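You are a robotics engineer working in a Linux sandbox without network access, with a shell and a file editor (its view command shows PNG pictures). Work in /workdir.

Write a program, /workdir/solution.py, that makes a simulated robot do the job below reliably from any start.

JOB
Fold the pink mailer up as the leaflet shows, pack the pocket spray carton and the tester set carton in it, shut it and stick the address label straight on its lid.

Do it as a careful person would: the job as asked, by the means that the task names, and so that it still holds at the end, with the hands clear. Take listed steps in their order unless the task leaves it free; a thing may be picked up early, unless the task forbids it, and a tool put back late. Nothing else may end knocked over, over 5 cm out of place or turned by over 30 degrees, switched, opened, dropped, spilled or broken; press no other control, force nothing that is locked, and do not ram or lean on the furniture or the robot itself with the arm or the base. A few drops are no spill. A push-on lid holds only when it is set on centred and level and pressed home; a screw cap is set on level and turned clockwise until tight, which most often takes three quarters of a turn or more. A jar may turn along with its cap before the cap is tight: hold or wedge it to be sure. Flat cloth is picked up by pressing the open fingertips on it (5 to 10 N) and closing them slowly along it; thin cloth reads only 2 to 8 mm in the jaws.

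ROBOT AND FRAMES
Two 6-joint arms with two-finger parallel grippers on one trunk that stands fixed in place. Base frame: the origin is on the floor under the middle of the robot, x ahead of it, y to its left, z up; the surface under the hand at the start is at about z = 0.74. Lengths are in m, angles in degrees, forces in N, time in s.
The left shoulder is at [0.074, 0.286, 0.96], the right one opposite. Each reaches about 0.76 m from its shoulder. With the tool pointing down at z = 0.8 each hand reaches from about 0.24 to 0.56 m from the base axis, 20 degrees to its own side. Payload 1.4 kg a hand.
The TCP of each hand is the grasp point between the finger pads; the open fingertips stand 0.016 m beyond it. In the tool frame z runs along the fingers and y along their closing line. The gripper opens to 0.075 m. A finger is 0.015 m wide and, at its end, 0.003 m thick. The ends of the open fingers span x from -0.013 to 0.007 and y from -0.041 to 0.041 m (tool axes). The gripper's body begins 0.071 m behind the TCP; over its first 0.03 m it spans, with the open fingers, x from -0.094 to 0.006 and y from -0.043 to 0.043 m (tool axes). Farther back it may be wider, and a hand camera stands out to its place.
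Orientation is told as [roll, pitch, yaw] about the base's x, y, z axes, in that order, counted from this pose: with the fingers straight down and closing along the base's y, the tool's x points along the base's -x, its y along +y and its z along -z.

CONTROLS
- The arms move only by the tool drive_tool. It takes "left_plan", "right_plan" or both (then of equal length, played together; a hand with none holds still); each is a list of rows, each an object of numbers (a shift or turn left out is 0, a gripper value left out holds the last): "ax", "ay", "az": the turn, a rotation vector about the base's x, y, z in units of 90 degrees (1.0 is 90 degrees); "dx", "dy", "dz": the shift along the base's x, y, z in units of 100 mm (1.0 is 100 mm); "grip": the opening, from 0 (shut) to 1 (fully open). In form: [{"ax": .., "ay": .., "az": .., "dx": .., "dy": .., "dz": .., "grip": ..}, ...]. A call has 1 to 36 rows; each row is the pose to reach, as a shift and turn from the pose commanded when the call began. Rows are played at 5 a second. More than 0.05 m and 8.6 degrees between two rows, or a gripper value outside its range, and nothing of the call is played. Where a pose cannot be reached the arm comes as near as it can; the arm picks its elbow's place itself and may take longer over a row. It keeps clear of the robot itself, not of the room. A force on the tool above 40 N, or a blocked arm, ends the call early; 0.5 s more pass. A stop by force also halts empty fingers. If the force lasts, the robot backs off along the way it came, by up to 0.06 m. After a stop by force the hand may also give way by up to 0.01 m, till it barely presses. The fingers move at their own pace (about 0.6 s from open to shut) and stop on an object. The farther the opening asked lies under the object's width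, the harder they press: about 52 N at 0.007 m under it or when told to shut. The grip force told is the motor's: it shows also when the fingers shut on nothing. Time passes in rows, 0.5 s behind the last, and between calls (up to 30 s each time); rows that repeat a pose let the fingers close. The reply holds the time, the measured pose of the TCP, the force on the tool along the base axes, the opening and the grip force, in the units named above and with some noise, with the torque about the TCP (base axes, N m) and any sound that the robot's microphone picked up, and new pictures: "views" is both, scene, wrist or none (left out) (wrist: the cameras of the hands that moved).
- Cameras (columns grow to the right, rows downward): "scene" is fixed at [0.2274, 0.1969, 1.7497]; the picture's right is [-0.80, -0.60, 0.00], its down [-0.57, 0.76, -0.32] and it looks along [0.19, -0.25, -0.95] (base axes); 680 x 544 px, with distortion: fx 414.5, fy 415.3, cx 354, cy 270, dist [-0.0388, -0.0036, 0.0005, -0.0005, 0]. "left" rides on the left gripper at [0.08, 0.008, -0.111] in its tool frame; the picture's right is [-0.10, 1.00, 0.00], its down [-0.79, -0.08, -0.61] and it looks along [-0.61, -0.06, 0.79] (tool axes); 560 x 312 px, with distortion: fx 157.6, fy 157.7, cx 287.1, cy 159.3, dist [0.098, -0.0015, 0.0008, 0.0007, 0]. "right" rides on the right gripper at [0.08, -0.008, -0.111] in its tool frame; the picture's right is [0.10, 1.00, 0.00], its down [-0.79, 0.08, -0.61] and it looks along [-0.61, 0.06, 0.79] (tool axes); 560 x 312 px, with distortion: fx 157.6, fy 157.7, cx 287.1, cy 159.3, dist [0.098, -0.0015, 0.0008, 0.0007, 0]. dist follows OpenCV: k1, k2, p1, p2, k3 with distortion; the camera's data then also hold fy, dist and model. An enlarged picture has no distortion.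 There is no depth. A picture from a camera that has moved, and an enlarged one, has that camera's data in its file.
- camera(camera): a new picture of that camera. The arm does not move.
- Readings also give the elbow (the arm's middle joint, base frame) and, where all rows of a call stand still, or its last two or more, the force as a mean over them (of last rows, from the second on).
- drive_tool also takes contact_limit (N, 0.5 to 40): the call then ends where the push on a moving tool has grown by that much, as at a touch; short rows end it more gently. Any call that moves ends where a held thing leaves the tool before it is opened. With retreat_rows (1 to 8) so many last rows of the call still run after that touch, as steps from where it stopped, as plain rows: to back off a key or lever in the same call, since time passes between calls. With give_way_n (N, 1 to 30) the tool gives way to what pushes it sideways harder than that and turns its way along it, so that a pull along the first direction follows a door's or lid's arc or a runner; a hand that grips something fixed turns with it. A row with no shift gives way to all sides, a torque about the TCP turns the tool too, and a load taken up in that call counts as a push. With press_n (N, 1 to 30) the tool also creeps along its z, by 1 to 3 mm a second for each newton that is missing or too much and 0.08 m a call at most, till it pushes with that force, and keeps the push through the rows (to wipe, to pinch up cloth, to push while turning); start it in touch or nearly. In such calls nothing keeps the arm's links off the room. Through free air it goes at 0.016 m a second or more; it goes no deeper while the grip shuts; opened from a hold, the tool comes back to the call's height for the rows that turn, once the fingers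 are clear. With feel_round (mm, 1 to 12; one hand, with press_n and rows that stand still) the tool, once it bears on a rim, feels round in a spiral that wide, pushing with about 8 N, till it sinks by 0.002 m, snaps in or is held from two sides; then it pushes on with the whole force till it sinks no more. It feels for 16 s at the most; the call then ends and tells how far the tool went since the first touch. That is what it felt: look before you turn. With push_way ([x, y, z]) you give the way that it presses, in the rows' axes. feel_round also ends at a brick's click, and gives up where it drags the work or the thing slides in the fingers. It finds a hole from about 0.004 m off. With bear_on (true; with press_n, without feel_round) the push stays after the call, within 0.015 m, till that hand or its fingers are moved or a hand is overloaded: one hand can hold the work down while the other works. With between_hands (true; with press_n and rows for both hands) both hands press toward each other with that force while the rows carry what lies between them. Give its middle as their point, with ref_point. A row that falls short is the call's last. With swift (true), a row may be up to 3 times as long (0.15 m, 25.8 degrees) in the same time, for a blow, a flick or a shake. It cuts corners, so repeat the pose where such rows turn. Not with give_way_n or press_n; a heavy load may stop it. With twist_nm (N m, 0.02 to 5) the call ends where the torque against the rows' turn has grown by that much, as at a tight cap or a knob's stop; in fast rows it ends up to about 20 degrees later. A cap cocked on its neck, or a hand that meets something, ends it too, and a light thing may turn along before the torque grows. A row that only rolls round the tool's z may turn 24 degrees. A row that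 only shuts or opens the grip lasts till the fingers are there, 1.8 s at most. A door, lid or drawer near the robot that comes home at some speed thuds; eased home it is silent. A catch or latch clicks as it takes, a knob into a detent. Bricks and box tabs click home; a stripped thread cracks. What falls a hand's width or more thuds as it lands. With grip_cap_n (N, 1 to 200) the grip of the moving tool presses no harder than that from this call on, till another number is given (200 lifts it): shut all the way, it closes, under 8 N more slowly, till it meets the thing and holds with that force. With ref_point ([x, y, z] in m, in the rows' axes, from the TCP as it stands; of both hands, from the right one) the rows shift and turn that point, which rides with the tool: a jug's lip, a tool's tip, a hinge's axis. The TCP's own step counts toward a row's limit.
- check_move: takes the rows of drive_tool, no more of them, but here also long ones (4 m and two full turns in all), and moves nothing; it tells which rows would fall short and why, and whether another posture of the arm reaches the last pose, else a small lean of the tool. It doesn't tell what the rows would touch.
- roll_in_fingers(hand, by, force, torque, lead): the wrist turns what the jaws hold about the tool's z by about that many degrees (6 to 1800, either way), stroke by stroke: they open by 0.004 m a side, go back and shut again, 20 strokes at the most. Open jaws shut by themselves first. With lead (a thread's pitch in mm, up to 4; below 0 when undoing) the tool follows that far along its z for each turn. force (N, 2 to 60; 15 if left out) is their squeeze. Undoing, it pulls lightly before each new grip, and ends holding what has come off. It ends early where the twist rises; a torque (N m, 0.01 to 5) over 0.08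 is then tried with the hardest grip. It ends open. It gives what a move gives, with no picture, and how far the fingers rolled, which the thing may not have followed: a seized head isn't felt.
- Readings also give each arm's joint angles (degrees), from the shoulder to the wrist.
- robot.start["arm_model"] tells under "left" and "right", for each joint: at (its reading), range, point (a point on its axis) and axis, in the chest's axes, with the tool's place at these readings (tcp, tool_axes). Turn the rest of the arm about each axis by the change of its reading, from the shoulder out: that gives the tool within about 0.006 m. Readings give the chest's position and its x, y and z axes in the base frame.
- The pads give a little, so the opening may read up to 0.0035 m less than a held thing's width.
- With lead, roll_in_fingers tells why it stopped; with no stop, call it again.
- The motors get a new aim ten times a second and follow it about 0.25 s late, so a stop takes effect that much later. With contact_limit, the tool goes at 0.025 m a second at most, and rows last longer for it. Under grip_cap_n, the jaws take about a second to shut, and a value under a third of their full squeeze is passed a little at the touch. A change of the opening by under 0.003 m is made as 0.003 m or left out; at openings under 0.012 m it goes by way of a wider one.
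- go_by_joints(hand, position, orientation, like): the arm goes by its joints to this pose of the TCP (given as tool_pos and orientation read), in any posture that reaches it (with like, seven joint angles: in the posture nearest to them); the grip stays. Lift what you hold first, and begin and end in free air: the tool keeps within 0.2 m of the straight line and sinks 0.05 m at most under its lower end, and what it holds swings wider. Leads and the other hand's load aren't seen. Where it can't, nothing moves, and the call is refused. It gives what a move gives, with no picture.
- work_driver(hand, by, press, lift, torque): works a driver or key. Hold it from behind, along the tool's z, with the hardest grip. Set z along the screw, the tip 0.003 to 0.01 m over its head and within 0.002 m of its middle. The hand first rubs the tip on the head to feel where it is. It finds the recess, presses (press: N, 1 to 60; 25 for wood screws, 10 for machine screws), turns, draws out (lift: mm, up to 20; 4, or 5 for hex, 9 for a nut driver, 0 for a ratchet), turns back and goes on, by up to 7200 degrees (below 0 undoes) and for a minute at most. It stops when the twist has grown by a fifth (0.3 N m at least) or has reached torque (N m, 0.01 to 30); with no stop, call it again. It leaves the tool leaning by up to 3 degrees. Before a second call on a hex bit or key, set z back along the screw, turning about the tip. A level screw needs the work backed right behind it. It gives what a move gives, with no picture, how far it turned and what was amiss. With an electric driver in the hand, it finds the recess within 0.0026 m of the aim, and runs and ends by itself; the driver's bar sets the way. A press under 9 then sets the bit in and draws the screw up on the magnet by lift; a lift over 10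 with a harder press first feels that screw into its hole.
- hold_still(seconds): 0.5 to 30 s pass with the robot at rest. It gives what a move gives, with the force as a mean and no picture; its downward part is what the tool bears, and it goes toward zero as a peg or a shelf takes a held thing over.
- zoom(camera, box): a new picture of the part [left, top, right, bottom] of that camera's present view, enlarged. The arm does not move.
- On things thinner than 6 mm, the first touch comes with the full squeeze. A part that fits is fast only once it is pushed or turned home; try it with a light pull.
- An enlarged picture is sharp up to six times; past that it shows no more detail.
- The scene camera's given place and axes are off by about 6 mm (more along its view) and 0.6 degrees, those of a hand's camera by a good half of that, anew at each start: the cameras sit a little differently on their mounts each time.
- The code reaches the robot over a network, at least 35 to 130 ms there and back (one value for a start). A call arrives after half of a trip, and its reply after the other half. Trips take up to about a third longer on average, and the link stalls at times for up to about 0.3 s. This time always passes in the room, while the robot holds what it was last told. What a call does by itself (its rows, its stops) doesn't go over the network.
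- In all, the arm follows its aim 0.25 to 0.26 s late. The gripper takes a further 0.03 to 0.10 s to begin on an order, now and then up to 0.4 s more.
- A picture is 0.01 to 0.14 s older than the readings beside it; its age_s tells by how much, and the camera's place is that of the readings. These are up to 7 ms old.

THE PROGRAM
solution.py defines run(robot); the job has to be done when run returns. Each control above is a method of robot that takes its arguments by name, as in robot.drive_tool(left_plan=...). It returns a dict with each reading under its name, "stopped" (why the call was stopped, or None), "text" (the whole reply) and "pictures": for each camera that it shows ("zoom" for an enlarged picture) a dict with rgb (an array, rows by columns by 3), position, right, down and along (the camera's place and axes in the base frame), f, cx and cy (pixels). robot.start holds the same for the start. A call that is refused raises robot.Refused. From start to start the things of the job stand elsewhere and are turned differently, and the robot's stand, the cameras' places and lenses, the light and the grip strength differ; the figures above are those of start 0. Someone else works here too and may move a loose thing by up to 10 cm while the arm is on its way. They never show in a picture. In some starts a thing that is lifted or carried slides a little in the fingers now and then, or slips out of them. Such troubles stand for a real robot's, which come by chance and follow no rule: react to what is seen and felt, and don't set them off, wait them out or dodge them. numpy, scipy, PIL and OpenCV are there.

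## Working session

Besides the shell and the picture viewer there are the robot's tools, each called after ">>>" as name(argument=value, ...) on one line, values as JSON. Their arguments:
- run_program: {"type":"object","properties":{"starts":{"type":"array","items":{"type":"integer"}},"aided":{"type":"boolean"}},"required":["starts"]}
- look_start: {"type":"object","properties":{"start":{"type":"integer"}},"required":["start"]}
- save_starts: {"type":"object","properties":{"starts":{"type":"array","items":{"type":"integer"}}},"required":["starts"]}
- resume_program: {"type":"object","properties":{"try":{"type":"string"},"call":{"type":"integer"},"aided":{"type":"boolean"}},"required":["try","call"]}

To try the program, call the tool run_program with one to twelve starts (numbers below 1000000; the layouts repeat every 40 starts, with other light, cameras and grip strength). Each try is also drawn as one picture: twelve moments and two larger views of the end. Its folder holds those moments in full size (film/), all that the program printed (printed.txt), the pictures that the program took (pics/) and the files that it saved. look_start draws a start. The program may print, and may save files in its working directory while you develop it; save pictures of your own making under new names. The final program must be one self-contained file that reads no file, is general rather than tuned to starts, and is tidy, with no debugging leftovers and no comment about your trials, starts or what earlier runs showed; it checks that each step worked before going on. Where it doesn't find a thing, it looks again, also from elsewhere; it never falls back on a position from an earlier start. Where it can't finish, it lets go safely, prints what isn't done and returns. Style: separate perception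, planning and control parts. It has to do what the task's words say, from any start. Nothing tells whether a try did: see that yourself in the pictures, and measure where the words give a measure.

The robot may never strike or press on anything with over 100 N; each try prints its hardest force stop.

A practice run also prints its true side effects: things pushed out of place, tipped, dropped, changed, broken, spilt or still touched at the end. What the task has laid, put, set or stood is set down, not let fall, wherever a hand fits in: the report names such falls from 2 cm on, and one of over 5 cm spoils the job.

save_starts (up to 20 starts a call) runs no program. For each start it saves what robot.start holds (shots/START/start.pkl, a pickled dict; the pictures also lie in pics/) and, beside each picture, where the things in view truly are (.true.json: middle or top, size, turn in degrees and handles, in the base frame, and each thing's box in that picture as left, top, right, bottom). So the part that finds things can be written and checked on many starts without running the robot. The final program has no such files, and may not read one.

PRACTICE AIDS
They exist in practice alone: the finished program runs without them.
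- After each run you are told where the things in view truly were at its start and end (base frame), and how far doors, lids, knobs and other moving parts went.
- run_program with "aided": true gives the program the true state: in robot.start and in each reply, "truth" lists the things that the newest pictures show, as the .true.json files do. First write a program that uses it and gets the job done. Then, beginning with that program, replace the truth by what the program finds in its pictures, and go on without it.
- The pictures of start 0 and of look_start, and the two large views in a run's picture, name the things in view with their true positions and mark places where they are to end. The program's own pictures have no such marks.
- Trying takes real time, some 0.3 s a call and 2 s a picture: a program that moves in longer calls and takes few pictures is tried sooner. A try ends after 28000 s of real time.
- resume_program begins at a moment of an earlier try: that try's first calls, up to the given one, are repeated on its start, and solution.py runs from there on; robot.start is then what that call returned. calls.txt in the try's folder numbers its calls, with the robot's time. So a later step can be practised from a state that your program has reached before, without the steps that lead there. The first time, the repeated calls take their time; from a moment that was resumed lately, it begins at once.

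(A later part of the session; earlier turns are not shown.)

```bash
cd /workdir && wc -l src/*.py && cat src/f_moves.py
```

```text
   193 src/a_base.py
   155 src/b_arm.py
   523 src/c_see.py
   124 src/e_plan.py
   377 src/f_moves.py
   251 src/f_places.py
   250 src/g_ctrl.py
   107 src/h_job.py
   189 src/i_eyes.py
   393 src/j_steps.py
    14 src/k_run.py
  2576 total


# ============================================================== planning: the folds
# These ways are lists of stops in the mailer's axes.

LID_LEFT, LID_AWAY = 0.0, -90.0
LANDING = 14
STEADYING = UP * -5
UPRIGHT = {'front': 89, 'back': 89}
EAR_BEND = {'front': 138, 'back': 144}
GRIPS = {'front': (45, 38, 40), 'lid': (50, 80, 40), 'tuck': (38, 10, 30)}


class Hinge:
    """A place on a crease, from which points are named by radius and angle."""

    def __init__(self, name, station=0.0, folds=UPRIGHT):
        panel = PANELS[name]
        frame = panel_frames(np.eye(4), folds)[panel.parent]
        self.origin = apply(frame, panel.pivot + abs(panel.axis) * station)
        self.up = frame[:3, 2]
        self.out = frame[:3, :3] @ np.cross(UP, panel.axis)

    def ray(self, angle):
        return self.out * cosd(angle) + self.up * sind(angle)

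    def at(self, radius, angle, behind=0.0):
        """The point on the flap when folded to `angle`, or so far off its outer face."""
        return self.origin + radius * self.ray(angle) + behind * self.ray(angle - 90)

    def press(self, radius, angle, rotation, moment=0.0, behind=4.0, **more):
        """Shut fingertips that push the flap to `angle` against its crease's moment (N mm)."""
        return touch(self.at(radius, angle, behind), rotation,
                     push=self.ray(angle + 90) * moment / radius, **{'speed': 70, **more})


def stance(hand, inward=0.0, forward=0.0, yaw=0.0, facing=LID_AWAY):
    """A lean of the tool in the axes of a mailer that faces a given way."""
    return turn((0, 0, -facing)) @ lean(hand, inward, forward, yaw)


def touch(point, rotation, gap=0.0, across=0.0, **more):
    return Stop(tip_at(point, rotation, across), gap, **more)


def press_on(point, rotation, force):
    """Come down gently on a point and push."""
    down = touch(point, rotation, speed=LANDING)
    return [down.moved(UP * 14), down, down.but(push=UP * -force)]


def steepening(base):
    """While the lid points to the left, a hold near the robot has to lean less, to keep off the trunk."""
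    return np.interp(np.linalg.norm((base[:3, 3] - SHOULDER)[:2]), (410, 500), (25, 0)) * (base[0, 0] > 0.7)


def pinch_way(hand, place, folds, steeper=0.0):
    """Take the front wall, the lid or the tuck flap where it stands, and hold its wall upright."""
    station, radius, inward = GRIPS[place]
    upright = {'front': 90, 'back': 90, 'lid': folds.get('lid', 0) * (place == 'lid')}

    def grip(state, gap, forward=0, **more):
        point = Hinge(place, -SIDE[hand] * station, state).at(radius, state.get(place, 0))
        leaning = turn((state.get('lid', 0) * (state is upright), 0, 0))
        return touch(point, leaning @ stance(hand, inward - steeper, forward, -90), gap, **more)

    around = grip(folds, 40 if place == 'front' else 60, speed=80)
    away = UP * {'front': 45, 'lid': 90, 'tuck': 60}[place]
    return [grip(folds, around.gap, 8 * (place != 'front')).moved(away), around, grip(upright, 30, speed=60),
            grip(upright, 0, rest=0.4)]


def holding_way(hand, place, folds):
    way = pinch_way(hand, place, folds)
    return way + [way[-1].but(push=STEADYING)]


def prise_way():
    """The stops that get the tuck flap between the fingers, and those that then swing the lid up.

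    A finger's pad lifts the edge by friction, so far that it no longer lies flat and a fingertip fits under it."""
    hinge, edge = Hinge('back'), TUCK_END - HALF_V

    def pad(radius, angle, inward, outward=0.0, onward=0.0, gap=40, **more):
        return touch(hinge.at(radius, angle), stance('left', inward, facing=LID_LEFT), gap, gap / 2,
                     push=hinge.ray(angle) * outward + hinge.ray(angle + 90) * onward, **{'speed': 70, **more})

    outside, bite = pad(edge + 9, 0, 8, speed=LANDING), edge - 25
    loosen = [outside.moved(UP * 14), outside, pad(edge + 9, 0, 8, 0, -7), pad(edge, 0, 8, -11, -7, speed=20),
              pad(edge, 0, 8, -7), pad(edge, 6, 6, -6, 1), pad(edge, 14, 2, -6, 1),
              pad(edge, 28, -8, -6, 1, rest=1.2), pad(edge, 12, 4, -3), pad(edge + 14, 5, 20)]
    pinch = [pad(edge + 14, 3, 38), pad(edge + 12, 0.3, 38, 0, -1, speed=LANDING),
             pad(edge - 10, 0.3, 38, 0, -1, speed=30), pad(edge - 12, 6, 54, -1, speed=40),
             pad(edge - 14, 15, 62, -1, 1), pad(bite, 16, 68), pad(bite, 18, 68, gap=0, rest=0.6)]
    return loosen + pinch, [
        *(pad(bite, angle, 94 - angle, 2.5, 0.6, 0, speed=80) for angle in (26, 37, 48)),
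        pad(bite, 60, 36, 2.5, 0.6, 0, speed=80, rest=2), pad(bite, 42, 50, gap=0, speed=100),
        pad(bite, 24, 66, gap=0, speed=100), pad(bite, 18, 66, rest=0.4), pad(edge + 25, 15, 66, speed=100)]


def back_wall_way():
    """Slip under the raised lid and bend the back wall well beyond upright."""
    hinge = Hinge('back')

    def tip(radius, angle, inward, moment=140, **more):
        return hinge.press(radius, angle, stance('left', inward, facing=LID_LEFT), moment, **more)

    rise = [tip(*spot, speed=100) for spot in (
        (240, 12, 52, 0), (232, 5, 48, 0), (198, 5, 48, 0), (180, 20, 56), (160, 34, 64), (125, 48, 68),
        (85, 62, 66), (52, 76, 58), (46, 90, 55))]
    return [*rise, *(tip(46, angle, 50, speed=40) for angle in (100, 110, 120, 130)),
            tip(46, 140, 45, 200, speed=40), tip(46, 148, 43, 280, speed=40, rest=10), tip(46, 135, 45, 130),
            tip(46, 120, 50, 60), tip(46, 100, 50, 0), tip(46, 70, 50, 0), tip(80, 45, 50, 0)]


def hold_down_way(hand, steeper=0.0, v=15):
    """Press on the base while the other hand bends a wall."""
    if hand == 'right':
        return press_on(vec(0, -30, CARD + 1), stance(hand, 40, facing=LID_LEFT), 18)
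    return press_on(vec(-15, v, CARD + 1), stance(hand, -3 - v / 4.5, 42 - steeper * 0.6, facing=LID_LEFT), 18)


def step_back_way(steeper):
    """The left hand's fingers move towards the back wall, to give the front wall room."""
    above, down, _ = hold_down_way('left', steeper)
    return [down, above.but(speed=40), *hold_down_way('left', steeper, 36)]


def tilt_way(folds, steeper):
    """Lean the pinched lid back, so that the front wall's edge rises."""
    hinge, held = Hinge('back'), pinch_way('left', 'lid', folds, steeper)[-1]
    return [held.placed(about(hinge.origin, (to - 90, 0, 0))).but(push=hinge.ray(to) * -3, rest=0, speed=60)
            for to in np.linspace(90, folds['back'] - 36, 5)]


def front_wall_way():
    """The stops that slip the fingertips under the lifted front wall, that raise it and that bend it over."""
    hinge = Hinge('front', 22)

    def tip(radius, angle, inward=50, moment=150, **more):
        return hinge.press(radius, angle, stance('right', inward, facing=LID_LEFT), moment,
                           **{'speed': 40, **more})

    under = [tip(radius, 0, 40, 0, behind=-height) for radius, height in ((72, 24), (68, 3), (44, 3))]
    rise = [tip(44, 15, 42, 60), tip(45, 30, 46, 100), *(tip(45, angle) for angle in range(45, 106, 15)),
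            tip(45, 80, 50, 50), tip(45, 55, 50, 0)]
    return under, rise, [tip(45, 75, 50, 70), *(tip(45, angle) for angle in range(90, 136, 15)),
                         tip(46, 154, 44, 300, rest=3), tip(47, 130, 45, 80), tip(48, 154, 42, 360, rest=12),
                         tip(46, 135, 45, 100), tip(45, 120, 50, 50), tip(45, 100, 50, 0), tip(45, 70, 50, 0),
                         tip(90, 55, 50, 0, speed=100)]


def ear_way(hand, wall):
    """Push an ear round and far beyond its place, so that it springs back to just there."""
    back = wall == 'back'
    hinge = Hinge(f'{wall} ear{MARK[hand]}', (HALF_V + 26) * (1 if back else -1))

    def tip(angle, moment=45, radius=34 if back else 36, behind=5, **more):
        part = np.clip(angle / 130, 0, 1)
        rotation = stance(hand, 45 + 17 * part, 27 * part if back else 12 - 5 * part)
        return hinge.press(radius, angle, rotation, moment, behind, **more).moved(UP * -8 * part)

    start = tip(0, 0, 36, 22 if back else 36)
    return [start.moved(UP * 45), start, tip(0, 0), *map(tip, range(15, 121, 15)),
            tip(EAR_BEND[wall], rest=8), *(tip(angle, 0) for angle in (120, 100, 80, 60)),
            tip(40, 0, 50).moved(UP * 40)]


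def scoop_way(hand):
    """The fingertips go under the lifted side flap. Gives stops and the mailer's lift at each."""
    hinge = Hinge('outer' + MARK[hand], -13)
    lifts = [100, 100, *range(94, 3, -10)]
    reaches = [145, *np.interp(lifts[1:], (4, 44, 100), (67, 90, 103))]
    heights = np.interp(lifts, (4, 54, 74, 100), (64, 74, 72, 48))
    return [touch(hinge.origin + hinge.out * reach + UP * height, stance(hand, 55, 19 - lift / 8), speed=70)
            for reach, height, lift in zip(reaches, heights, lifts)], lifts


def roll_way(hand, curled=False):
    """Raise the outer wall and roll the inner wall over the ears; the last stop squeezes both together."""
    hinge = Hinge('outer' + MARK[hand], -13)

    def inner(inside, height, inward, gap, push=(0, 0), speed=40, **more):
        return touch(hinge.origin - hinge.out * inside + UP * height, stance(hand, inward, 28), gap,
                     -SIDE[hand] * gap / 2, push=UP * push[1] - hinge.out * push[0], speed=speed, **more)

    def raising(radius, angle, gap, moment=120):
        return hinge.press(radius, angle, stance(hand, 55 - angle / 10, 14 + angle / 7), moment,
                           gap=gap, across=-SIDE[hand] * gap / 2)

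    if curled:
        lead = [hinge.press(radius, angle, stance(hand, inward, 28), moment, gap=gap, across=SIDE[hand] * gap / 2)
                for radius, angle, inward, moment, gap in ((95, 28, 60, 0, 75), (42, 28, 60, 0, 75),
                                                           (42, 60, 56, 60, 75), (42, 90, 45, 120, 66))]
    else:
        lead = [raising(91, 55, 15), raising(91, 66, 35), raising(91, 78, 50), raising(91, 90, 50),
                inner(12, 93, 45, 50, (2, -0.5), 70), inner(28, 84, 35, 52, (1.5, -1.5), 50)]
    return lead + [inner(38, 66, 22, 54, (1, -2.5), rest=0.4), inner(36, 48, 15, 48, (0, -2.5), rest=0.4),
                   inner(30, 33, 8, 38, (0, -2), rest=0.4), inner(24, 24, 0, 29, (0, -1), rest=0.4),
                   inner(14, 22, 0, 18, speed=20, rest=0.4), inner(3, 22, 0, 0, speed=60, rest=1)]


def click_way(hand):
    """Press on the double wall's top, which drives its tab home."""
    way = press_on(vec(-SIDE[hand] * (HALF_U - 5), -3, WALL + CARD), stance(hand, 12, 22, 50), 17)
    return way + [way[1], way[0].moved(UP * 20, speed=100)]


def wing_way(hand):
    hinge = Hinge('wing' + MARK[hand], LID_V + 60)

    def tip(angle, moment=70, radius=38, behind=5, **more):
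        rotation = stance(hand, 60, 35 * np.clip(angle / 130, 0, 1))
        return hinge.press(radius, angle, rotation, moment, behind, **more)

    return [tip(0, 0, 75, 32), tip(0, 0, 38, 32), tip(0, 0), *map(tip, range(15, 151, 15)),
            tip(162, rest=8), *(tip(angle, 0) for angle in (140, 115, 90, 65)), tip(45, 0, 70)]


def tuck_way(hand):
    """Turn the pinched tuck flap about its crease, then let go of it."""
    held = pinch_way(hand, 'tuck', UPRIGHT)[-1]

    def flap(angle):
        lid = -max(0, angle - 50) / 2
        return panel_frames(np.eye(4), {'back': 90, 'lid': lid, 'tuck': angle})['tuck']

    def turned(angle, **more):
        return held.placed(flap(angle) @ inverse(flap(0))).but(**{'push': UP * -2, 'rest': 0, **more})

    free = turned(50, gap=36, push=(0, 0, 0), rest=0.6)
    return [*map(turned, range(0, 81, 10)), turned(88, rest=6), turned(70), turned(50), free,
            free.moved(free.tool[:3, 2] * -60)]


def lid_way(hand, folds):
    """Squeeze the tuck flap towards the lid, turn both until it is behind the front wall, and press the lid shut."""
    station, first, slack = -SIDE[hand] * 3, folds.get('lid', 0), folds['tuck']
    top = Hinge('lid', station)

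    def axes(forward):
        return turn((forward, 0, 0)) @ stance(hand, 26, 0, -90)

    def straddle(lid, tuck, radius, forward, push=(0, 0), spare=0.0, behind=2.5, **more):
        lid = max(lid, first + lid * 0.7)
        point = Hinge('tuck', station, {**UPRIGHT, 'lid': lid}).at(radius, tuck, behind)
        gap = min(((point - top.origin) @ top.ray(lid + 90) - 1) / cosd(lid - forward) + spare, 68)
        return touch(point, axes(forward), gap, -SIDE[hand] * gap / 2, push=(0, *push), **{'speed': 20, **more})

    def press(angle, gap, forward, force, **more):
        return touch(top.at(64, angle, 1.5), axes(forward), gap, SIDE[hand] * gap / 2,
                     push=UP * -force, speed=30, **more)

    home = [press(78, 68, 12, 3), press(90, 70, 15, 5), press(90, 70, 15, 10, rest=8),
            press(90, 70, 15, 0), press(90, 70, 15, 0).moved(UP * 70, speed=100)]
    if first > 66:
        return [press(first, 66, 20, 0).moved(UP * 30), *home]
    start = straddle(0, slack, 42, 6, spare=60, behind=22)
    return [start.moved(UP * 15), start, straddle(0, slack, 42, 6, spare=60, behind=5, speed=40),
            straddle(10, slack + 6, 42, 4, (-0.3, -0.5), 30), straddle(14, slack + 18, 42, 0, (0.2, -1.7), 24),
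            straddle(15, 78, 42, -3, (0.9, -3.2), 16), straddle(16, 93, 41, -6, (1.2, -3.8), 9),
            straddle(18, 108, 39, -8, (1.2, -4), 3, rest=0.4), straddle(20, 124, 38, -8, (0, -3), rest=0.6),
            *(straddle(lid, 124, 38, lid - 28, (0, -2.2), speed=30) for lid in (28, 37, 46, 55, 63)),
            press(68, 44, 20, 2), press(72, 60, 12, 2), *home]


# ============================================================== planning: the cartons

GRIP_DEPTH = 10.0
RESTING_HEIGHT = {'spray': CARD, 'tester': CARD + CARTONS['spray'][2]}


def carton_balls(name, held):
    """Balls in tool axes that fill a carton in the hand."""
    spots = [CARTONS[name] * (a, b, 1) / 2 - vec(a, b, 0) * 12 for a in (-1, 0, 1) for b in (-1, 1)]
    return np.c_[apply(inverse(held), spots), [14] * len(spots)]


def packed_place(name, base):
    """Where a carton is let go: just over the floor, or over the carton that went in first."""
    return base @ pose((0, -3, 13 if name == 'spray' else 24), turn((7, 0, 0)))


def setting_way(goal, held, height):
    low = Stop(goal @ held, 0, speed=40)
    return [low.moved(goal[:3, 2] * height), low]


def in_tray(name, place, base):
    corners = apply(inverse(base) @ place, SHAPES[name].faces['top'].outline)
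    return (abs(corners[:, :2]) < (HALF_U, HALF_V + 4)).all()


def plan_carry(room, name, start, goal):
    """How much room the best grip leaves, the tool in the carton's axes, and the goal either way round."""
    options = []
    for spin in (0, 180):
        for tilt in (-12, 0, 12, 24, 36):
            held = tip_at(UP * (CARTONS[name][2] - GRIP_DEPTH), turn((0, 0, spin)) @ lean('left', 0, tilt))
            for end in (goal, goal @ flat_shift((0, 0, 180))):
                tools = np.array([start @ held, end @ held])
                clearances = room.clearances(tools)
                ease = min(joint_room(room.hand, np.vstack([tools, pose(UP * 50) @ tools])).min() - 4,
                           clearances[0].min(), clearances[:, -1].min() - 15)
                options.append((min(ease, 12) - abs(tilt - 6) / 12, held, end))
    return max(options, key=lambda option: option[0])


# ============================================================== planning: the label

BITE = 16.0
LABEL_SPOT = pose((20, 2, WALL + CARD))


class LabelGrip:
    """A pinch on the label's free end by fingers that come `askew`; ways are in the label's axes."""

    LAYING_SLOPE = 48

    def __init__(self, slope, askew, flip):
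        self.slope, self.askew, self.flip = slope, askew, flip
        z = vec(sind(askew), cosd(askew), 0)
        x = np.cross(UP, z) * flip
        self.axes = np.stack([x, np.cross(z, x), z], 1)

    def at(self, v, w, slope, gap=0.0, **more):
        """The stop with the lower fingertip at this place and the label's end bent up by `slope`."""
        return touch(vec(0, v, w), turn((-slope, 0, 0)) @ self.axes, gap, -self.flip * gap / 2,
                     **{'speed': 30, **more})

    def take_way(self):
        """Come up under the free end and shut the jaws while it bends up; then peel it off."""
        end, slope = -LABEL[1] / 2, self.slope
        v, w = end + 13 * cosd(slope) - 2, -13 * sind(slope)
        clear = self.at(v - 16, w - 3, slope, 40)
        return [clear.moved(UP * 40), clear, self.at(v, w, slope, 36), self.at(end + 9, -2, slope, 20),
                self.at(end + 14, 4, slope, 12, speed=15), self.at(end + 20, 10, slope, speed=10, rest=0.8),
                *(self.at(v, w, slope) for v, w in ((-15, 25), (-8, 50), (0, 85)))]

    def label_balls(self):
        """Balls in tool axes that fill the label in the jaws."""
        spots = [(u, v, 0) for u in (-20, 0, 20) for v in (0, 20, 40, 58)]
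        return np.c_[apply(inverse(self.at(0, 0, 0).tool), spots), [16] * len(spots)]

    def lay_way(self):
        """Set the far edge down and lower the rest about it; then peel the lower finger off the glue.

        Meanwhile the upper finger holds the label on the lid."""
        free = LABEL[1] - BITE
        end = LABEL[1] / 2 - free

        def hinged(angle, lift=0):
            return self.at(LABEL[1] / 2 - free * cosd(angle), free * sind(angle) + lift, self.LAYING_SLOPE)

        def holding(gap, force, w=0, **more):
            return touch(vec(0, end + 23, w), turn((-96, 0, 0)) @ self.axes, gap, self.flip * gap / 2,
                         push=UP * -force, **{'speed': 15, **more})

        return [hinged(50, 25), hinged(50, 5), *map(hinged, (40, 25, 10, 4)),
                self.at(end, 4, self.LAYING_SLOPE, 24, rest=0.6), self.at(end - 5, 5, 72, 26), holding(30, 0, 2),
                holding(30, 7, rest=0.4), holding(56, 7, speed=8, rest=0.6), holding(56, 0),
                holding(56, 0, 40, speed=60)]


def smooth_way():
    """Press the laid label down spot by spot, from its far end on."""
    way = []
    for v in (32, 16, 0, -16, -32):
        above, down, pressed = press_on(vec(0, v, 1), stance('right', 0, 15), 7)
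        way += [stop.but(gap=34) for stop in (above, down, pressed.but(rest=0.6), down, above.but(speed=60))]
    return way


def on_lid(label):
    """Whether a label at this pose in the mailer's axes lies straight and wholly on the lid."""
    corners = apply(label, SHAPES['label'].faces['top'].outline)
    return abs(wrap(yaw_of(label), 180)) < 6 and (abs(corners[:, :2]) < (WING_U, HALF_V + 3)).all()
```

```bash
cd /workdir && cat src/j_steps.py
```

```text
# ============================================================== control: the steps

DRAG_FORCE = 13
CARTON_GRIP = 20
DOUBLE_WALL = 9
EAR_IN = 77


class Handling(Eyes):
    """Taking hold of the mailer and the cartons and moving them about."""

    def __init__(self, robot):
        super().__init__(robot)
        self.berth = None

    def strayed(self):
        """Whether the mailer has left the place that it was brought to."""
        return apart(self.base, self.berth) > 30

    def hold(self, hand, place, path=None):
        """Press on the mailer's base, or pinch it at one of the GRIPS and slide it along `path` or to its berth."""
        def way():
            steeper = steepening(self.base)
            return pinch_way(hand, place, self.folds, steeper) if place in GRIPS else hold_down_way(hand, steeper)

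        if self.holds.get(hand, [None])[0] != place:
            self.park(OTHER[hand])
            stops = self.approach_mailer(hand, way)
            self.holds[hand] = place, (way()[0].tool - way()[1].tool)[:3, 3]
            self.go(hand, *stops)
        if place in GRIPS:
            self.require_card(hand)
            if path is not None or self.strayed():
                self.slide(hand, [self.berth] if path is None else path)
            self.go(hand, Stop(push=STEADYING))

    def slide(self, hand, path):
        """Take the pinched mailer through these poses."""
        held = inverse(self.base) @ self.rig[hand].aim.tool
        self.go(hand, Stop(), *(Stop(base @ held, speed=80) for base in path))
        self.base = self.berth = path[-1]
        self.require_card(hand)

    def require_card(self, hand):
        require(0.6 < self.rig[hand].gap < 5, 'the fingers missed the card')

    def route(self, stage, mover):
        """The path to a better place for a stage, with cartons cleared off it; None if this one will do."""
        self.check_cartons()
        for _ in range(4):
            goal = stage.best_place(self.table, self.places)
            here, there = stage.rating(np.array([self.base, goal]), self.table, self.places)
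            stays = here < there + (2.5 if apart(self.base, goal) > 15 else 25)
            path = self.base[None] if stays else plan_slide(mover, self.base, goal, self.table, self.places)
            swept = np.vstack([stage.swept(path[-1:]), mover.swept(path)])
            blocking = [name for name in CARTONS if name in self.places
                        and in_the_way(name, self.places[name], swept)]
            if not blocking:
                break
            self.insist(self.put_aside, blocking[0], swept)
        return path if len(path) > 1 else None

    def drag(self, path):
        """Press both hands on the flat blank and draw it along as much of a path as they can."""
        tools, pressed = plan_drag(path, self.table, self.obstacles()), UP * -DRAG_FORCE
        for hand in HANDS:
            self.travel(hand, Stop(pose(UP * 35) @ tools[hand][0], 0))
        landings, pulls = {}, {}
        for hand in HANDS:
            down, steps = Stop(tools[hand][0], speed=LANDING), np.diff(tools[hand][:, :3, 3], axis=0)
            drags = steps / np.maximum(np.linalg.norm(steps, axis=1, keepdims=True), 3) * DRAG_FORCE / 2
            landings[hand] = [down.moved(UP * 16, speed=80), down, down.but(push=pressed)]
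            pulls[hand] = [Stop(tool, push=pressed + drag, speed=70) for tool, drag in zip(tools[hand][1:], drags)]
        self.move(landings)
        self.move({hand: pulls[hand] + [Stop(push=pressed)] for hand in HANDS}, in_step=True)
        self.base = path[len(tools['left']) - 1]
        self.move({hand: [Stop(self.rig[hand].tool), Stop(pose(UP * 40) @ self.rig[hand].tool)] for hand in HANDS})

    def lay_out_blank(self):
        stage, mover = wall_stage(), Stage(LID_LEFT, {}, {}, np.array([(0, 41, 0)]) + BASE_CORNERS / 2)
        for _ in range(8):
            self.find_blank()
            path = self.route(stage, mover)
            if path is None:
                self.berth = self.base
                return
            self.drag(path)
        raise Failure('the blank does not follow the hands')

    def bring(self, stage, hand, place):
        """Pinch the mailer and slide it to where there is room for a stage."""
        steeper = steepening(self.base)
        mover = Stage(stage.facing, self.folds, {hand: pinch_way(hand, place, self.folds, steeper)[-1:]})
        path = self.route(stage, mover)
        self.berth = self.base
        self.hold(hand, place, path)
        if steeper > 4:
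            self.let_go(hand)

    def carton_room(self, name):
        return Room('left', hand_balls(CARTONS[name][1] + 20), self.obstacles(name) + mailer_blocks(self.base, self.folds))

    def draw_nearer(self, name):
        """Press on a carton that cannot be gripped where it lies, and slide it to a better place."""
        top = apply(self.places[name], UP * CARTONS[name][2])
        shift, rotation = plan_nudge(self.carton_room(name), self.table, top)
        pull = unit(shift)
        above, down, pressed = press_on(top, rotation, 7)
        self.travel('left', above.moved(UP * 15))
        self.go('left', above, down, pressed, pressed.moved(shift, push=pressed.push + pull * 3, speed=50),
                Stop(push=pressed.push))
        self.places[name] = pose(shift) @ self.places[name]
        self.back_off('left', UP * 40)

    def has_carton(self, name):
        return abs(self.rig['left'].gap - CARTONS[name][1]) < 6

    def pick_up(self, name, goal_of):
        """Lift a carton by a grip that suits its goal. Gives the tool in its axes, and the goal."""
        def plan():
            return plan_carry(self.carton_room(name), name, self.places[name], goal_of())

        def way():
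            ease, held, _ = plan()
            require(ease >= 0, f'the {name} carton cannot be reached')
            grip = Stop(held, CARTONS[name][1] + 20, speed=50)
            return [grip.moved(UP * 35), grip.moved(UP * 24), grip]

        for _ in range(4):
            if plan()[0] < 0:
                self.draw_nearer(name)
                self.look_at(name)
        above, grip = self.approach('left', lambda: self.look_at(name), way, (SHAPES[name], self.places[name], {}))
        self.go('left', above, grip)
        self.go('left', Stop(gap=0, rest=1.2), grip_cap_n=CARTON_GRIP)
        self.go('left', grip.moved(UP * 25, gap=0))
        return plan()[1:]

    @contextmanager
    def carrying(self, name, held):
        """The moves inside take a lifted carton to its goal, where it is let go; or else it is put back."""
        arm, origin = self.rig['left'], self.places.pop(name)
        arm.cargo = carton_balls(name, held)
        try:
            require(self.has_carton(name), f'the {name} carton slipped from the fingers')
            yield
        except Failure:
            self.places[name] = origin
            if self.has_carton(name):
                above, low = setting_way(origin, held, 25)
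                self.travel('left', above)
                self.go('left', low)
            raise
        finally:
            arm.cargo = NO_BALLS
            self.go('left', Stop(gap=CARTONS[name][1] + 5, rest=0.6), grip_cap_n=FULL_GRIP)
            self.back_off('left', (arm.tool @ inverse(held))[:3, 2] * 80)

    def set_down(self, name, low):
        require(self.has_carton(name), f'the {name} carton slipped from the fingers')
        self.go('left', low)

    def put_aside(self, name, swept):
        self.park('right')
        self.look_at(name)
        spot = plan_parking(self.carton_room(name), name, self.table, self.places, swept)
        held, goal = self.pick_up(name, lambda: spot)
        with self.carrying(name, held):
            above, low = setting_way(pose(UP * 1.5) @ goal, held, 25)
            self.travel('left', above)
            self.set_down(name, low)
            self.places[name] = goal
        self.look_at(name)
        self.park('left')


class Job(Handling):
    """The steps of the leaflet. Each looks at what it has done and fails if that is not right."""

    def __init__(self, robot):
        super().__init__(robot)
        self.label_grip = None

    def raise_back_wall(self):
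        flat = self.folds.get('back', 0) < 10
        self.hold('right', 'base')
        if flat and self.strayed():
            self.lay_out_blank()
            self.hold('right', 'base')
        self.look('left')
        with self.folding(['scene', 'right'], ['back'], WALLS_UP['back'], range(0, 101, 4)):
            if flat:
                pinch, swing = prise_way()
                self.work('left', pinch)
                self.require_card('left')
                self.play('left', swing + back_wall_way())
            else:
                self.work('left', back_wall_way())
        require(self.folds['back'] > 70, 'the back wall does not stand')

    def get_under_front_wall(self, under):
        """The left hand tilts the mailer by its lid for the right one, and then holds it down."""
        self.hold('left', 'lid')
        self.look('right')
        self.travel('right', under[0].placed(self.base))
        tilt, standing = tilt_way(self.folds, steepening(self.base)), self.folds['back']
        self.play('left', tilt)
        self.play('right', under[1:])
        self.play('left', tilt[-2:-1])
        self.let_go('left')
        self.folds['back'] = 88
        self.work('left', hold_down_way('left', steepening(self.base)))
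        self.folds['back'] = standing - 4
        self.holds['left'] = 'base', UP * 14

    def raise_front_wall(self):
        under, rise, bend = front_wall_way()
        with self.folding(['scene', 'right'], ['front'], WALLS_UP['front'], range(0, 101, 4)):
            if self.folds.get('front', 0) < 25:
                self.get_under_front_wall(under)
            else:
                self.hold('left', 'base')
                self.work('right', under)
            self.play('right', rise)
            self.play('left', step_back_way(steepening(self.base)))
            self.holds['left'] = 'base', vec(0, -18, 22)
            self.play('right', bend)
            self.folds.update(FRONT_EARS_SPRUNG)
        require(self.folds['front'] > 72, 'the front wall does not stand')

    def fold_ear(self, hand, wall):
        ear = f'{wall} ear{MARK[hand]}'
        self.hold(OTHER[hand], 'lid' if (hand, wall) == ('right', 'back') else 'front')
        self.look(hand)
        with self.folding([hand], [ear], 90, range(0, 125, 5)):
            self.work(hand, ear_way(hand, wall))
        require(self.folds[ear] > EAR_IN, f'a {wall} ear does not stay in')

    def fold_ears(self, hand):
        front, back = (f'{wall} ear{MARK[hand]}' for wall in ('front', 'back'))
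        if self.folds.get(front, 0) < EAR_IN:
            self.fold_ear(hand, 'front')
        if self.folds.get(back, 0) < EAR_IN:
            self.fold_ear(hand, 'back')
            self.measure([hand], [front], range(0, 125, 5), 20)
        if self.folds[front] < EAR_IN:
            self.fold_ear(hand, 'front')

    def scoop_side_flap(self, hand):
        """The other hand lifts the mailer, so that this one gets under the flap."""
        holder, (way, lifts) = OTHER[hand], scoop_way(hand)
        held = self.rig[holder].aim
        loose = held.but(push=(0, 0, 0), speed=80)
        self.travel(hand, way[0].placed(self.base))
        self.go(holder, loose, loose.moved(UP * lifts[0]))
        self.play(hand, way[1:2])
        self.move({holder: [loose.moved(UP * lift, speed=200) for lift in lifts[2:]],
                   hand: [stop.placed(self.base).but(speed=200) for stop in way[2:]]}, in_step=True)
        self.go(holder, loose.but(speed=LANDING), held.moved(self.base[:3, 1] * -2 * (hand == 'right')))
        self.require_card(holder)

    def seat_tab(self, hand):
        """Lean on the inner wall, then free the outer one: the pad drags the tab into its slot."""
        holder, arm = OTHER[hand], self.rig[hand]
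        outward = self.base[:3, 0] * -SIDE[hand]
        held, leaning = self.rig[holder].aim, Stop(arm.tool, push=outward * 7.5 + arm.tool[:3, 2] * 6 - UP * 5)
        self.move({hand: [leaning], holder: [Stop(push=outward * -4 - UP * 12)]})
        self.go(hand, leaning.moved(outward * 4 - UP * 2, gap=15, rest=0.8))
        self.move({hand: [Stop(arm.tool)], holder: [held]})
        self.go(hand, Stop(gap=24, rest=0.4))
        self.back_off(hand, arm.tool[:3, 2] * -75)

    def roll_side_wall(self, hand):
        flap = [name + MARK[hand] for name in ('outer', 'top', 'inner')]
        self.hold(OTHER[hand], 'lid' if hand == 'right' else 'front')
        self.look(hand)
        self.rig.heard = ''
        curled = self.folds.get(flap[0], 0) > 20
        *roll, squeeze = roll_way(hand, curled)
        with self.folding([hand], flap, 90, (0, 25, 50, 90)):
            if curled:
                self.work(hand, roll)
            else:
                self.scoop_side_flap(hand)
                self.play(hand, roll)
            self.play(hand, [squeeze])
            if self.rig[hand].gap > DOUBLE_WALL:
                self.play(hand, [*roll[-2:], squeeze])
            require(self.rig[hand].gap > CARD * 2, 'the fingers missed the side wall')
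            self.seat_tab(hand)
        require(self.folds[flap[0]] > 80, 'a side wall does not stay up')
        self.folds.update(side_folded(hand))

    def lock_side_wall(self, hand):
        if 'click' not in self.rig.heard:
            self.hold(OTHER[hand], 'lid' if hand == 'right' else 'front')
            self.look(hand)
            self.work(hand, click_way(hand))
        require('click' in self.rig.heard, 'a side wall does not lock')
        self.park(hand)

    def pack(self, name):
        self.park('right')
        self.look('left')
        self.look_at(name)
        if not in_tray(name, self.places[name], self.base):
            held, goal = self.pick_up(name, lambda: packed_place(name, self.base))
            goal = inverse(self.base) @ goal
            with self.carrying(name, held):
                self.set_down(name, *self.approach_mailer('left', lambda: setting_way(goal, held, 70), True))
                self.places[name] = self.base @ pose(goal[:3, 3] * (1, 1, 0) + UP * RESTING_HEIGHT[name])
            self.look_at(name)
        require(in_tray(name, self.places[name], self.base), f'the {name} carton is not in the mailer')
        del self.places[name]

    def fold_wing(self, hand):
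        wing = 'wing' + MARK[hand]
        self.hold(OTHER[hand], 'tuck')
        self.look(hand)
        with self.folding([hand], [wing], 100, range(0, 135, 5), 130):
            self.work(hand, wing_way(hand))
        require(self.folds[wing] > 85, 'a wing does not stay in')
        self.park(hand)

    def fold_tuck(self, hand):
        self.hold(hand, 'tuck')
        with self.folding([hand], ['tuck'], 42, range(0, 95, 5), 170):
            self.play(hand, tuck_way(hand))
            del self.holds[hand]
        require(self.folds['tuck'] > 25, 'the tuck flap does not stay bent')

    def shut_lid(self, hand):
        way = self.approach_mailer(hand, lambda: lid_way(hand, self.folds))
        with self.folding([hand], ['lid'], 90, range(0, 95, 5), 50):
            self.go(hand, *way, grip_cap_n=10)
            self.go(hand, Stop(), grip_cap_n=FULL_GRIP)
            self.folds.update(SHUT)
        if self.folds['lid'] < 66:
            self.folds.update({'tuck': 55, 'wing+': 100, 'wing-': 100})
        require(self.folds['lid'] > 84, 'the lid does not stay shut')
        self.park(hand)

    def take_label(self):
        self.look('right')
        self.go('right', *self.approach('right', lambda: self.look_at('label'), self.label_grip.take_way))

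    def lay_label(self):
        arm, way = self.rig['right'], [stop.placed(LABEL_SPOT) for stop in self.label_grip.lay_way()]
        arm.cargo = self.label_grip.label_balls()
        self.go('right', *self.approach_mailer('right', lambda: way, True))
        arm.cargo = NO_BALLS

    def press_label(self):
        self.go('right', *self.approach('right', self.look_at_lid, smooth_way))
        label = self.look_at_lid()[1]
        require(on_lid(inverse(self.base) @ label), 'the label does not lie straight on the lid')

    def get_ready(self):
        self.insist(self.calibrate, HIGH_LOOKS)
        self.find_things()
        self.insist(self.lay_out_blank)
        self.insist(self.calibrate, CLOSE_LOOKS)

    def fold_walls(self):
        self.insist(self.raise_back_wall, tries=5)
        self.insist(self.raise_front_wall)

    def fold_sides(self):
        for hand in ('right', 'left'):
            self.insist(self.bring, side_stage(hand), OTHER[hand], 'front')
            self.insist(self.fold_ears, hand, tries=4)
            self.insist(self.roll_side_wall, hand)
            self.insist(self.lock_side_wall, hand)
        self.folds.update(TRAY)

    def pack_cartons(self):
        for name in CARTONS:
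            self.insist(self.pack, name, tries=4)

    def shut(self):
        hand, self.label_grip = plan_finish(self.table, self.places['label'])
        self.insist(self.bring, lid_stage(hand, self.label_grip), OTHER[hand], 'tuck')
        self.insist(self.fold_wing, hand)
        self.insist(self.fold_wing, OTHER[hand])
        self.insist(self.fold_tuck, hand)
        self.insist(self.shut_lid, hand)

    def label(self):
        self.insist(self.take_label)
        self.insist(self.lay_label, tries=1)
        self.insist(self.press_label, tries=2)
```

```bash
cd /workdir && cat src/i_eyes.py src/h_job.py src/k_run.py
```

```text
# ============================================================== control: looking

FINGERTIP_BOX = (200, 100, 380, 200)
HIGH_LOOKS = [(170, 0, 10, 0), (70, 15, 10, -60)]
CLOSE_LOOKS = [(50, 0, 10, 0), (50, 45, 10, 0), (60, 15, 25, 20), (60, 10, 0, -70), (110, 10, 5, 0)]
SEARCH_SPOTS = [(480, 60), (480, 300), (330, 330), (600, 200)]


class Eyes(Hands):
    """Looking for things, and finding out how far the robot is from what it reads."""

    def __init__(self, robot):
        super().__init__(robot)
        self.survey = Survey(self.rig)
        self.overviews = [self.rig.placed(*entry) for entry in robot.start['pictures'].items()]

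    def look_from(self, hand, spot, height, inward, forward, yaw):
        rotation = lean(hand, inward, forward, yaw)
        tool = tip_at(spot + UP * height - rotation[:, 2] * (1, 1, 0) * 40, rotation)
        self.travel(hand, Stop(within_reach(hand, tool), FULL_GAP))
        return self.rig.view(hand)

    def find(self, shape, yaws, views, hands, height=TABLE, least=0.5):
        """Search the whole table in these pictures, then with the hands' cameras until the thing is there."""
        for hand, (x, y) in [(None, (0, 0))] + [(hand, spot) for spot in SEARCH_SPOTS for hand in hands]:
            if hand:
                views = [self.look_from(hand, vec(x, SIDE[hand] * y, TABLE), 200, 0, 12, 0)]
                self.park(hand)
            rough, score = search(views, shape, yaws, height=height) if views else (None, 0)
            if score > least:
                return refine(views, shape, rough)[0]
        raise Failure(f'the {shape.colour} thing is nowhere to be seen')

    def overview(self):
        """The scene camera's picture with both hands out of the way."""
        self.park(*HANDS)
        self.overviews.append(self.rig.view('scene'))
        return self.overviews[-1]

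    def find_blank(self):
        self.base = self.find(MAILER, range(0, 360, 6), [self.overview()], HANDS)

    def calibrate(self, looks):
        """Picture the flat blank from the scene camera and from several poses of each hand."""
        survey, rough = self.survey, looks is HIGH_LOOKS
        self.find_blank()
        survey.blank_lies_at(self.base)
        rim = MAILER.points('outline', self.base, {})
        survey.add_picture(self.rig.view('scene', self.overviews[-1].box_round(rim)), True)
        for hand in HANDS:
            used = 0
            for k, look in enumerate(looks):
                view = self.look_from(hand, apply(survey.blank, (0, 20, 0)), *look)
                used += survey.add_picture(view, rough)
                if rough:
                    self.overviews.append(view)
                elif k % 3 == 0:
                    survey.add_fingertips(self.rig.view(hand, FINGERTIP_BOX))
                survey.settle()
            self.park(hand)
            require(used >= len(looks) / 2, f'the {hand} camera does not make out the blank')
        self.base, after = survey.blank, locate([self.overview()], MAILER, survey.blank)
        if after and apart(after[0], self.base) > 8:
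            survey.forget_placing()
            raise Failure('the blank was moved')

    def find_thing(self, name, views):
        if name == 'label':
            self.places[name] = self.find(SHAPES[name], range(-180, 0, 9), views, ['right'], TABLE + FEEDER[2], 0.72)
        else:
            self.places[name] = self.find(SHAPES[name], range(0, 180, 9), views, ['left'])

    def find_things(self):
        for view in self.overviews:
            self.rig.place_again(view)
        for name in SHAPES:
            self.find_thing(name, self.overviews)
        self.look_at('label')
        self.table = Table(self.overviews, self.obstacles() + mailer_blocks(self.base, {}))

    def loose_folds(self):
        """The creases that may have sprung a little, with the degrees by which they may be off."""
        if self.folds.get('inner-', 0) > 80:
            return {'lid': 3, **{name: 6 for name in ('tuck', 'wing+', 'wing-') if name in self.folds}}
        return {name: 3 for name in WALLS_UP if name in self.folds}

    def view_of(self, hand, point, *lean_of_hand):
        self.let_go(hand)
        self.travel(hand, Stop(plan_look(self.room(hand), point, *lean_of_hand), FULL_GAP))
        return self.rig.view(hand)

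    def mailer_view(self, camera, height=20):
        middle, crosswise = self.base[:3, 3] + UP * height, abs(self.base[0, 0])
        if camera == 'left' and crosswise > 0.7 and 'right' not in self.holds:
            return self.view_of(camera, middle + (-110, -40, 0), 5)
        if camera in HANDS:
            return self.view_of(camera, middle + (-55 * crosswise, SIDE[camera] * 50, 0), 35)
        surroundings = apply(self.base, np.c_[arc((0, 0), 250, 0, 330, 12), np.zeros(12)])
        return self.rig.view('scene', self.overview().box_round(surroundings))

    def spot_mailer(self, views):
        found = locate(views, MAILER, self.base, self.folds, self.loose_folds())
        if found:
            self.base, self.folds = found
        return bool(found)

    def look(self, hand):
        """Find the mailer anew with this hand's camera, if need be with the scene camera's help."""
        if not self.spot_mailer([self.mailer_view(hand)]):
            self.park(hand)
            views = [self.rig.view('scene'), self.look_from(hand, self.base[:3, 3], 300, 20, 12, 0)]
            require(self.spot_mailer(views) and self.spot_mailer([self.mailer_view(hand)]),
                    'the mailer is not where it was')
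        return MAILER, self.base, self.folds

    def measure(self, cameras, creases, angles, height):
        views = [self.mailer_view(camera, height) for camera in cameras]
        self.base, self.folds = fit_fold(views, self.base, self.folds, self.loose_folds(), creases, angles)

    @contextmanager
    def folding(self, cameras, creases, aim, angles, height=20):
        """Whether the moves inside go well or not, the creases that they bend are measured afterwards."""
        try:
            yield
        except Failure:
            self.stand_clear()
        self.folds = {**self.folds, **dict.fromkeys(creases, aim)}
        self.measure(cameras, creases, angles, height)

    def look_at(self, name):
        """Find a carton or the label anew from close by; search the table if it is gone."""
        hand, shape = 'right' if name == 'label' else 'left', SHAPES[name]
        for attempt in range(4):
            place = self.places[name]
            view = self.view_of(hand, place[:3, 3], 10 * attempt)
            view.clear &= 1 - view.cover([apply(panel_frames(self.base, self.folds)['front'], PANELS['front'].outline)])
            found = locate([view], shape, place)
            if found:
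                self.places[name] = found[0]
                if apart(found[0], place) < 40:
                    return shape, found[0], {}
            else:
                self.find_thing(name, [self.overview()] * (attempt % 2 == 0))
        raise Failure(f'the {name} cannot be made out')

    def check_cartons(self):
        """Look again at those of the waiting cartons that seem to have been moved."""
        waiting = [name for name in CARTONS if name in self.places]
        views = [self.rig.view('scene')] if waiting else []
        for name in waiting:
            if agreement(views, SHAPES[name], self.places[name]) < -0.2:
                self.look_at(name)
                self.park('left')

    def look_at_lid(self):
        """Find the label that lies on the shut mailer, and the mailer under it."""
        for inward in (0, 25):
            meant = self.base @ LABEL_SPOT
            views = [self.view_of('right', meant[:3, 3], inward)]
            found = locate(views, SHAPES['label'], meant)
            if found:
                bases = self.base, found[0] @ inverse(LABEL_SPOT)
                self.base = max((refine(views, MAILER, base, self.folds) for base in bases),
                                key=lambda fit: fit[2])[0]
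                return SHAPES['label'], found[0], {}
        raise Failure('the label is not seen on the lid')

    def approach(self, hand, sight, way_of, seen=None):
        """Go to the start of a way that is given in a thing's axes, and give the rest of it.

        `sight` looks at the thing, unless it was just `seen`, and again if it seems moved on arrival."""
        before = None
        for _ in range(4):
            shape, place, folds = seen or sight()
            way = way_of()
            self.travel(hand, way[0].placed(place))
            view = self.rig.view(hand)
            if (before is not None and apart(before, place) < 6) or not was_moved([view], shape, place, folds):
                if shape is not MAILER:
                    place = refine_with_height(view, shape, place)
                return [stop.placed(place) for stop in way[1:]]
            before, seen = place, None
        raise Failure('a thing does not lie still')

    def approach_mailer(self, hand, way_of, looked=False):
        seen = (MAILER, self.base, self.folds) if looked else None
        return self.approach(hand, lambda: self.look(hand), way_of, seen)


# ============================================================== control: the job

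FULL_GRIP = 200


class Hands:
    """Moves of the two hands about the mailer and the other things."""

    def __init__(self, robot):
        self.rig = Rig(robot)
        self.base = None
        self.folds = {}
        self.table = None
        self.places = {}
        self.holds = {}

    def move(self, ways, **options):
        require(self.rig.move(ways, **options), 'a hand was stopped on its way')

    def go(self, hand, *stops, **options):
        self.move({hand: list(stops)}, **options)

    def obstacles(self, *left_out):
        blocks = [thing_block(name, place) for name, place in self.places.items() if name not in left_out]
        return blocks + [self.table] * (self.table is not None)

    def room(self, hand, gap=FULL_GAP):
        other = self.rig[OTHER[hand]]
        blocks = [TABLE_TOP, *self.obstacles()]
        if self.base is not None:
            blocks += mailer_blocks(self.base, self.folds)
        return Room(hand, self.rig[hand].balls(gap), blocks, arm_balls(
            other.hand, other.aim.tool[None], np.vstack([GUARD_BALL, hand_balls(other.gap)])),
            self.table if len(self.rig[hand].cargo) else None)

    def travel(self, hand, goal):
        """Through free air to a stop."""
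        arm = self.rig[hand]
        gap = arm.aim.gap if goal.gap is None or len(arm.cargo) else goal.gap
        room = self.room(hand, max(gap, arm.gap))
        best = np.inf, None
        for path in plan_travel(room, arm.aim.tool, goal.tool)[:6]:
            gaps = np.interp(range(len(path)), (len(path) * 0.3, len(path) * 0.7), (arm.aim.gap, gap))
            way = [Stop(tool, opening, speed=190) for tool, opening in zip(path, gaps)] + [Stop(goal.tool, gap)]
            best = min(best, (self.rig.would_miss(hand, way), way), key=lambda option: option[0])
            if best[0] == 0:
                break
        require(best[0] < SHORTFALL, f'the {hand} hand cannot get where it is needed')
        self.go(hand, *best[1])
        arm.learn_sag()

    def park(self, *hands):
        for hand in hands:
            self.let_go(hand)
            goal = plan_rest(hand, self.rig.scene_place)
            if np.linalg.norm((self.rig[hand].aim.tool - goal)[:3, 3]) > 5:
                self.travel(hand, Stop(goal))
            self.rig.confirm_command(hand)

    def play(self, hand, way, **options):
        self.go(hand, *(stop.placed(self.base) for stop in way), **options)

    def work(self, hand, way, **options):
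        """Go to the start of a way that is given in the mailer's axes and follow it."""
        self.travel(hand, way[0].placed(self.base))
        self.play(hand, way[1:], **options)

    def back_off(self, hand, shift):
        """Ease the push, then draw back."""
        here = Stop(self.rig[hand].tool)
        self.go(hand, here, here.moved(shift))

    def let_go(self, hand):
        """Free the mailer from a hand that pinches it or presses on it."""
        if hand in self.holds:
            place, way_back = self.holds.pop(hand)
            here = Stop(self.rig[hand].tool)
            self.go(hand, here, *[here.but(gap=44, rest=0.4)] * (place in GRIPS),
                    here.moved(self.base[:3, :3] @ way_back, speed=100))

    def stand_clear(self):
        """Take the load off both hands, free them and park them."""
        for hand in HANDS:
            arm = self.rig[hand]
            arm.cargo = NO_BALLS
            with suppress(Failure):
                cramped = Room(hand, hand_balls(arm.gap), []).clearances(arm.tool[None]).min() < 30
                self.go(hand, Stop(about(arm.tip, (0, 15 * cramped, 0)) @ arm.tool), grip_cap_n=FULL_GRIP)
                pinches = arm.aim.gap < arm.gap - 0.5
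                if hand not in self.holds and (pinches or self.room(hand).clearances(arm.tool[None]).min() < 5):
                    self.go(hand, Stop(gap=min(arm.gap + 14, FULL_GAP), rest=0.4))
                    self.back_off(hand, UP * 15 - arm.tool[:3, 2] * 50)
        for hand in HANDS * 2:
            with suppress(Failure):
                self.park(hand)

    def insist(self, step, *details, tries=3):
        """Do a step, which checks its own result, until it has worked."""
        for attempt in range(1, tries + 1):
            try:
                return step(*details)
            except Failure:
                if attempt == tries:
                    raise
                self.stand_clear()


def run(robot):
    job = Job(robot)
    to_do = {'laying out the blank': job.get_ready, 'raising the front and back walls': job.fold_walls,
             'folding the side walls': job.fold_sides, 'packing the cartons': job.pack_cartons,
             'shutting the lid': job.shut, 'sticking on the label': job.label}
    try:
        for name in list(to_do):
            to_do[name]()
            del to_do[name]
    except (Failure, robot.Refused) as trouble:
        print(f'Stopped because {trouble}. Not done: {", ".join(to_do)}.')
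    job.stand_clear()
```

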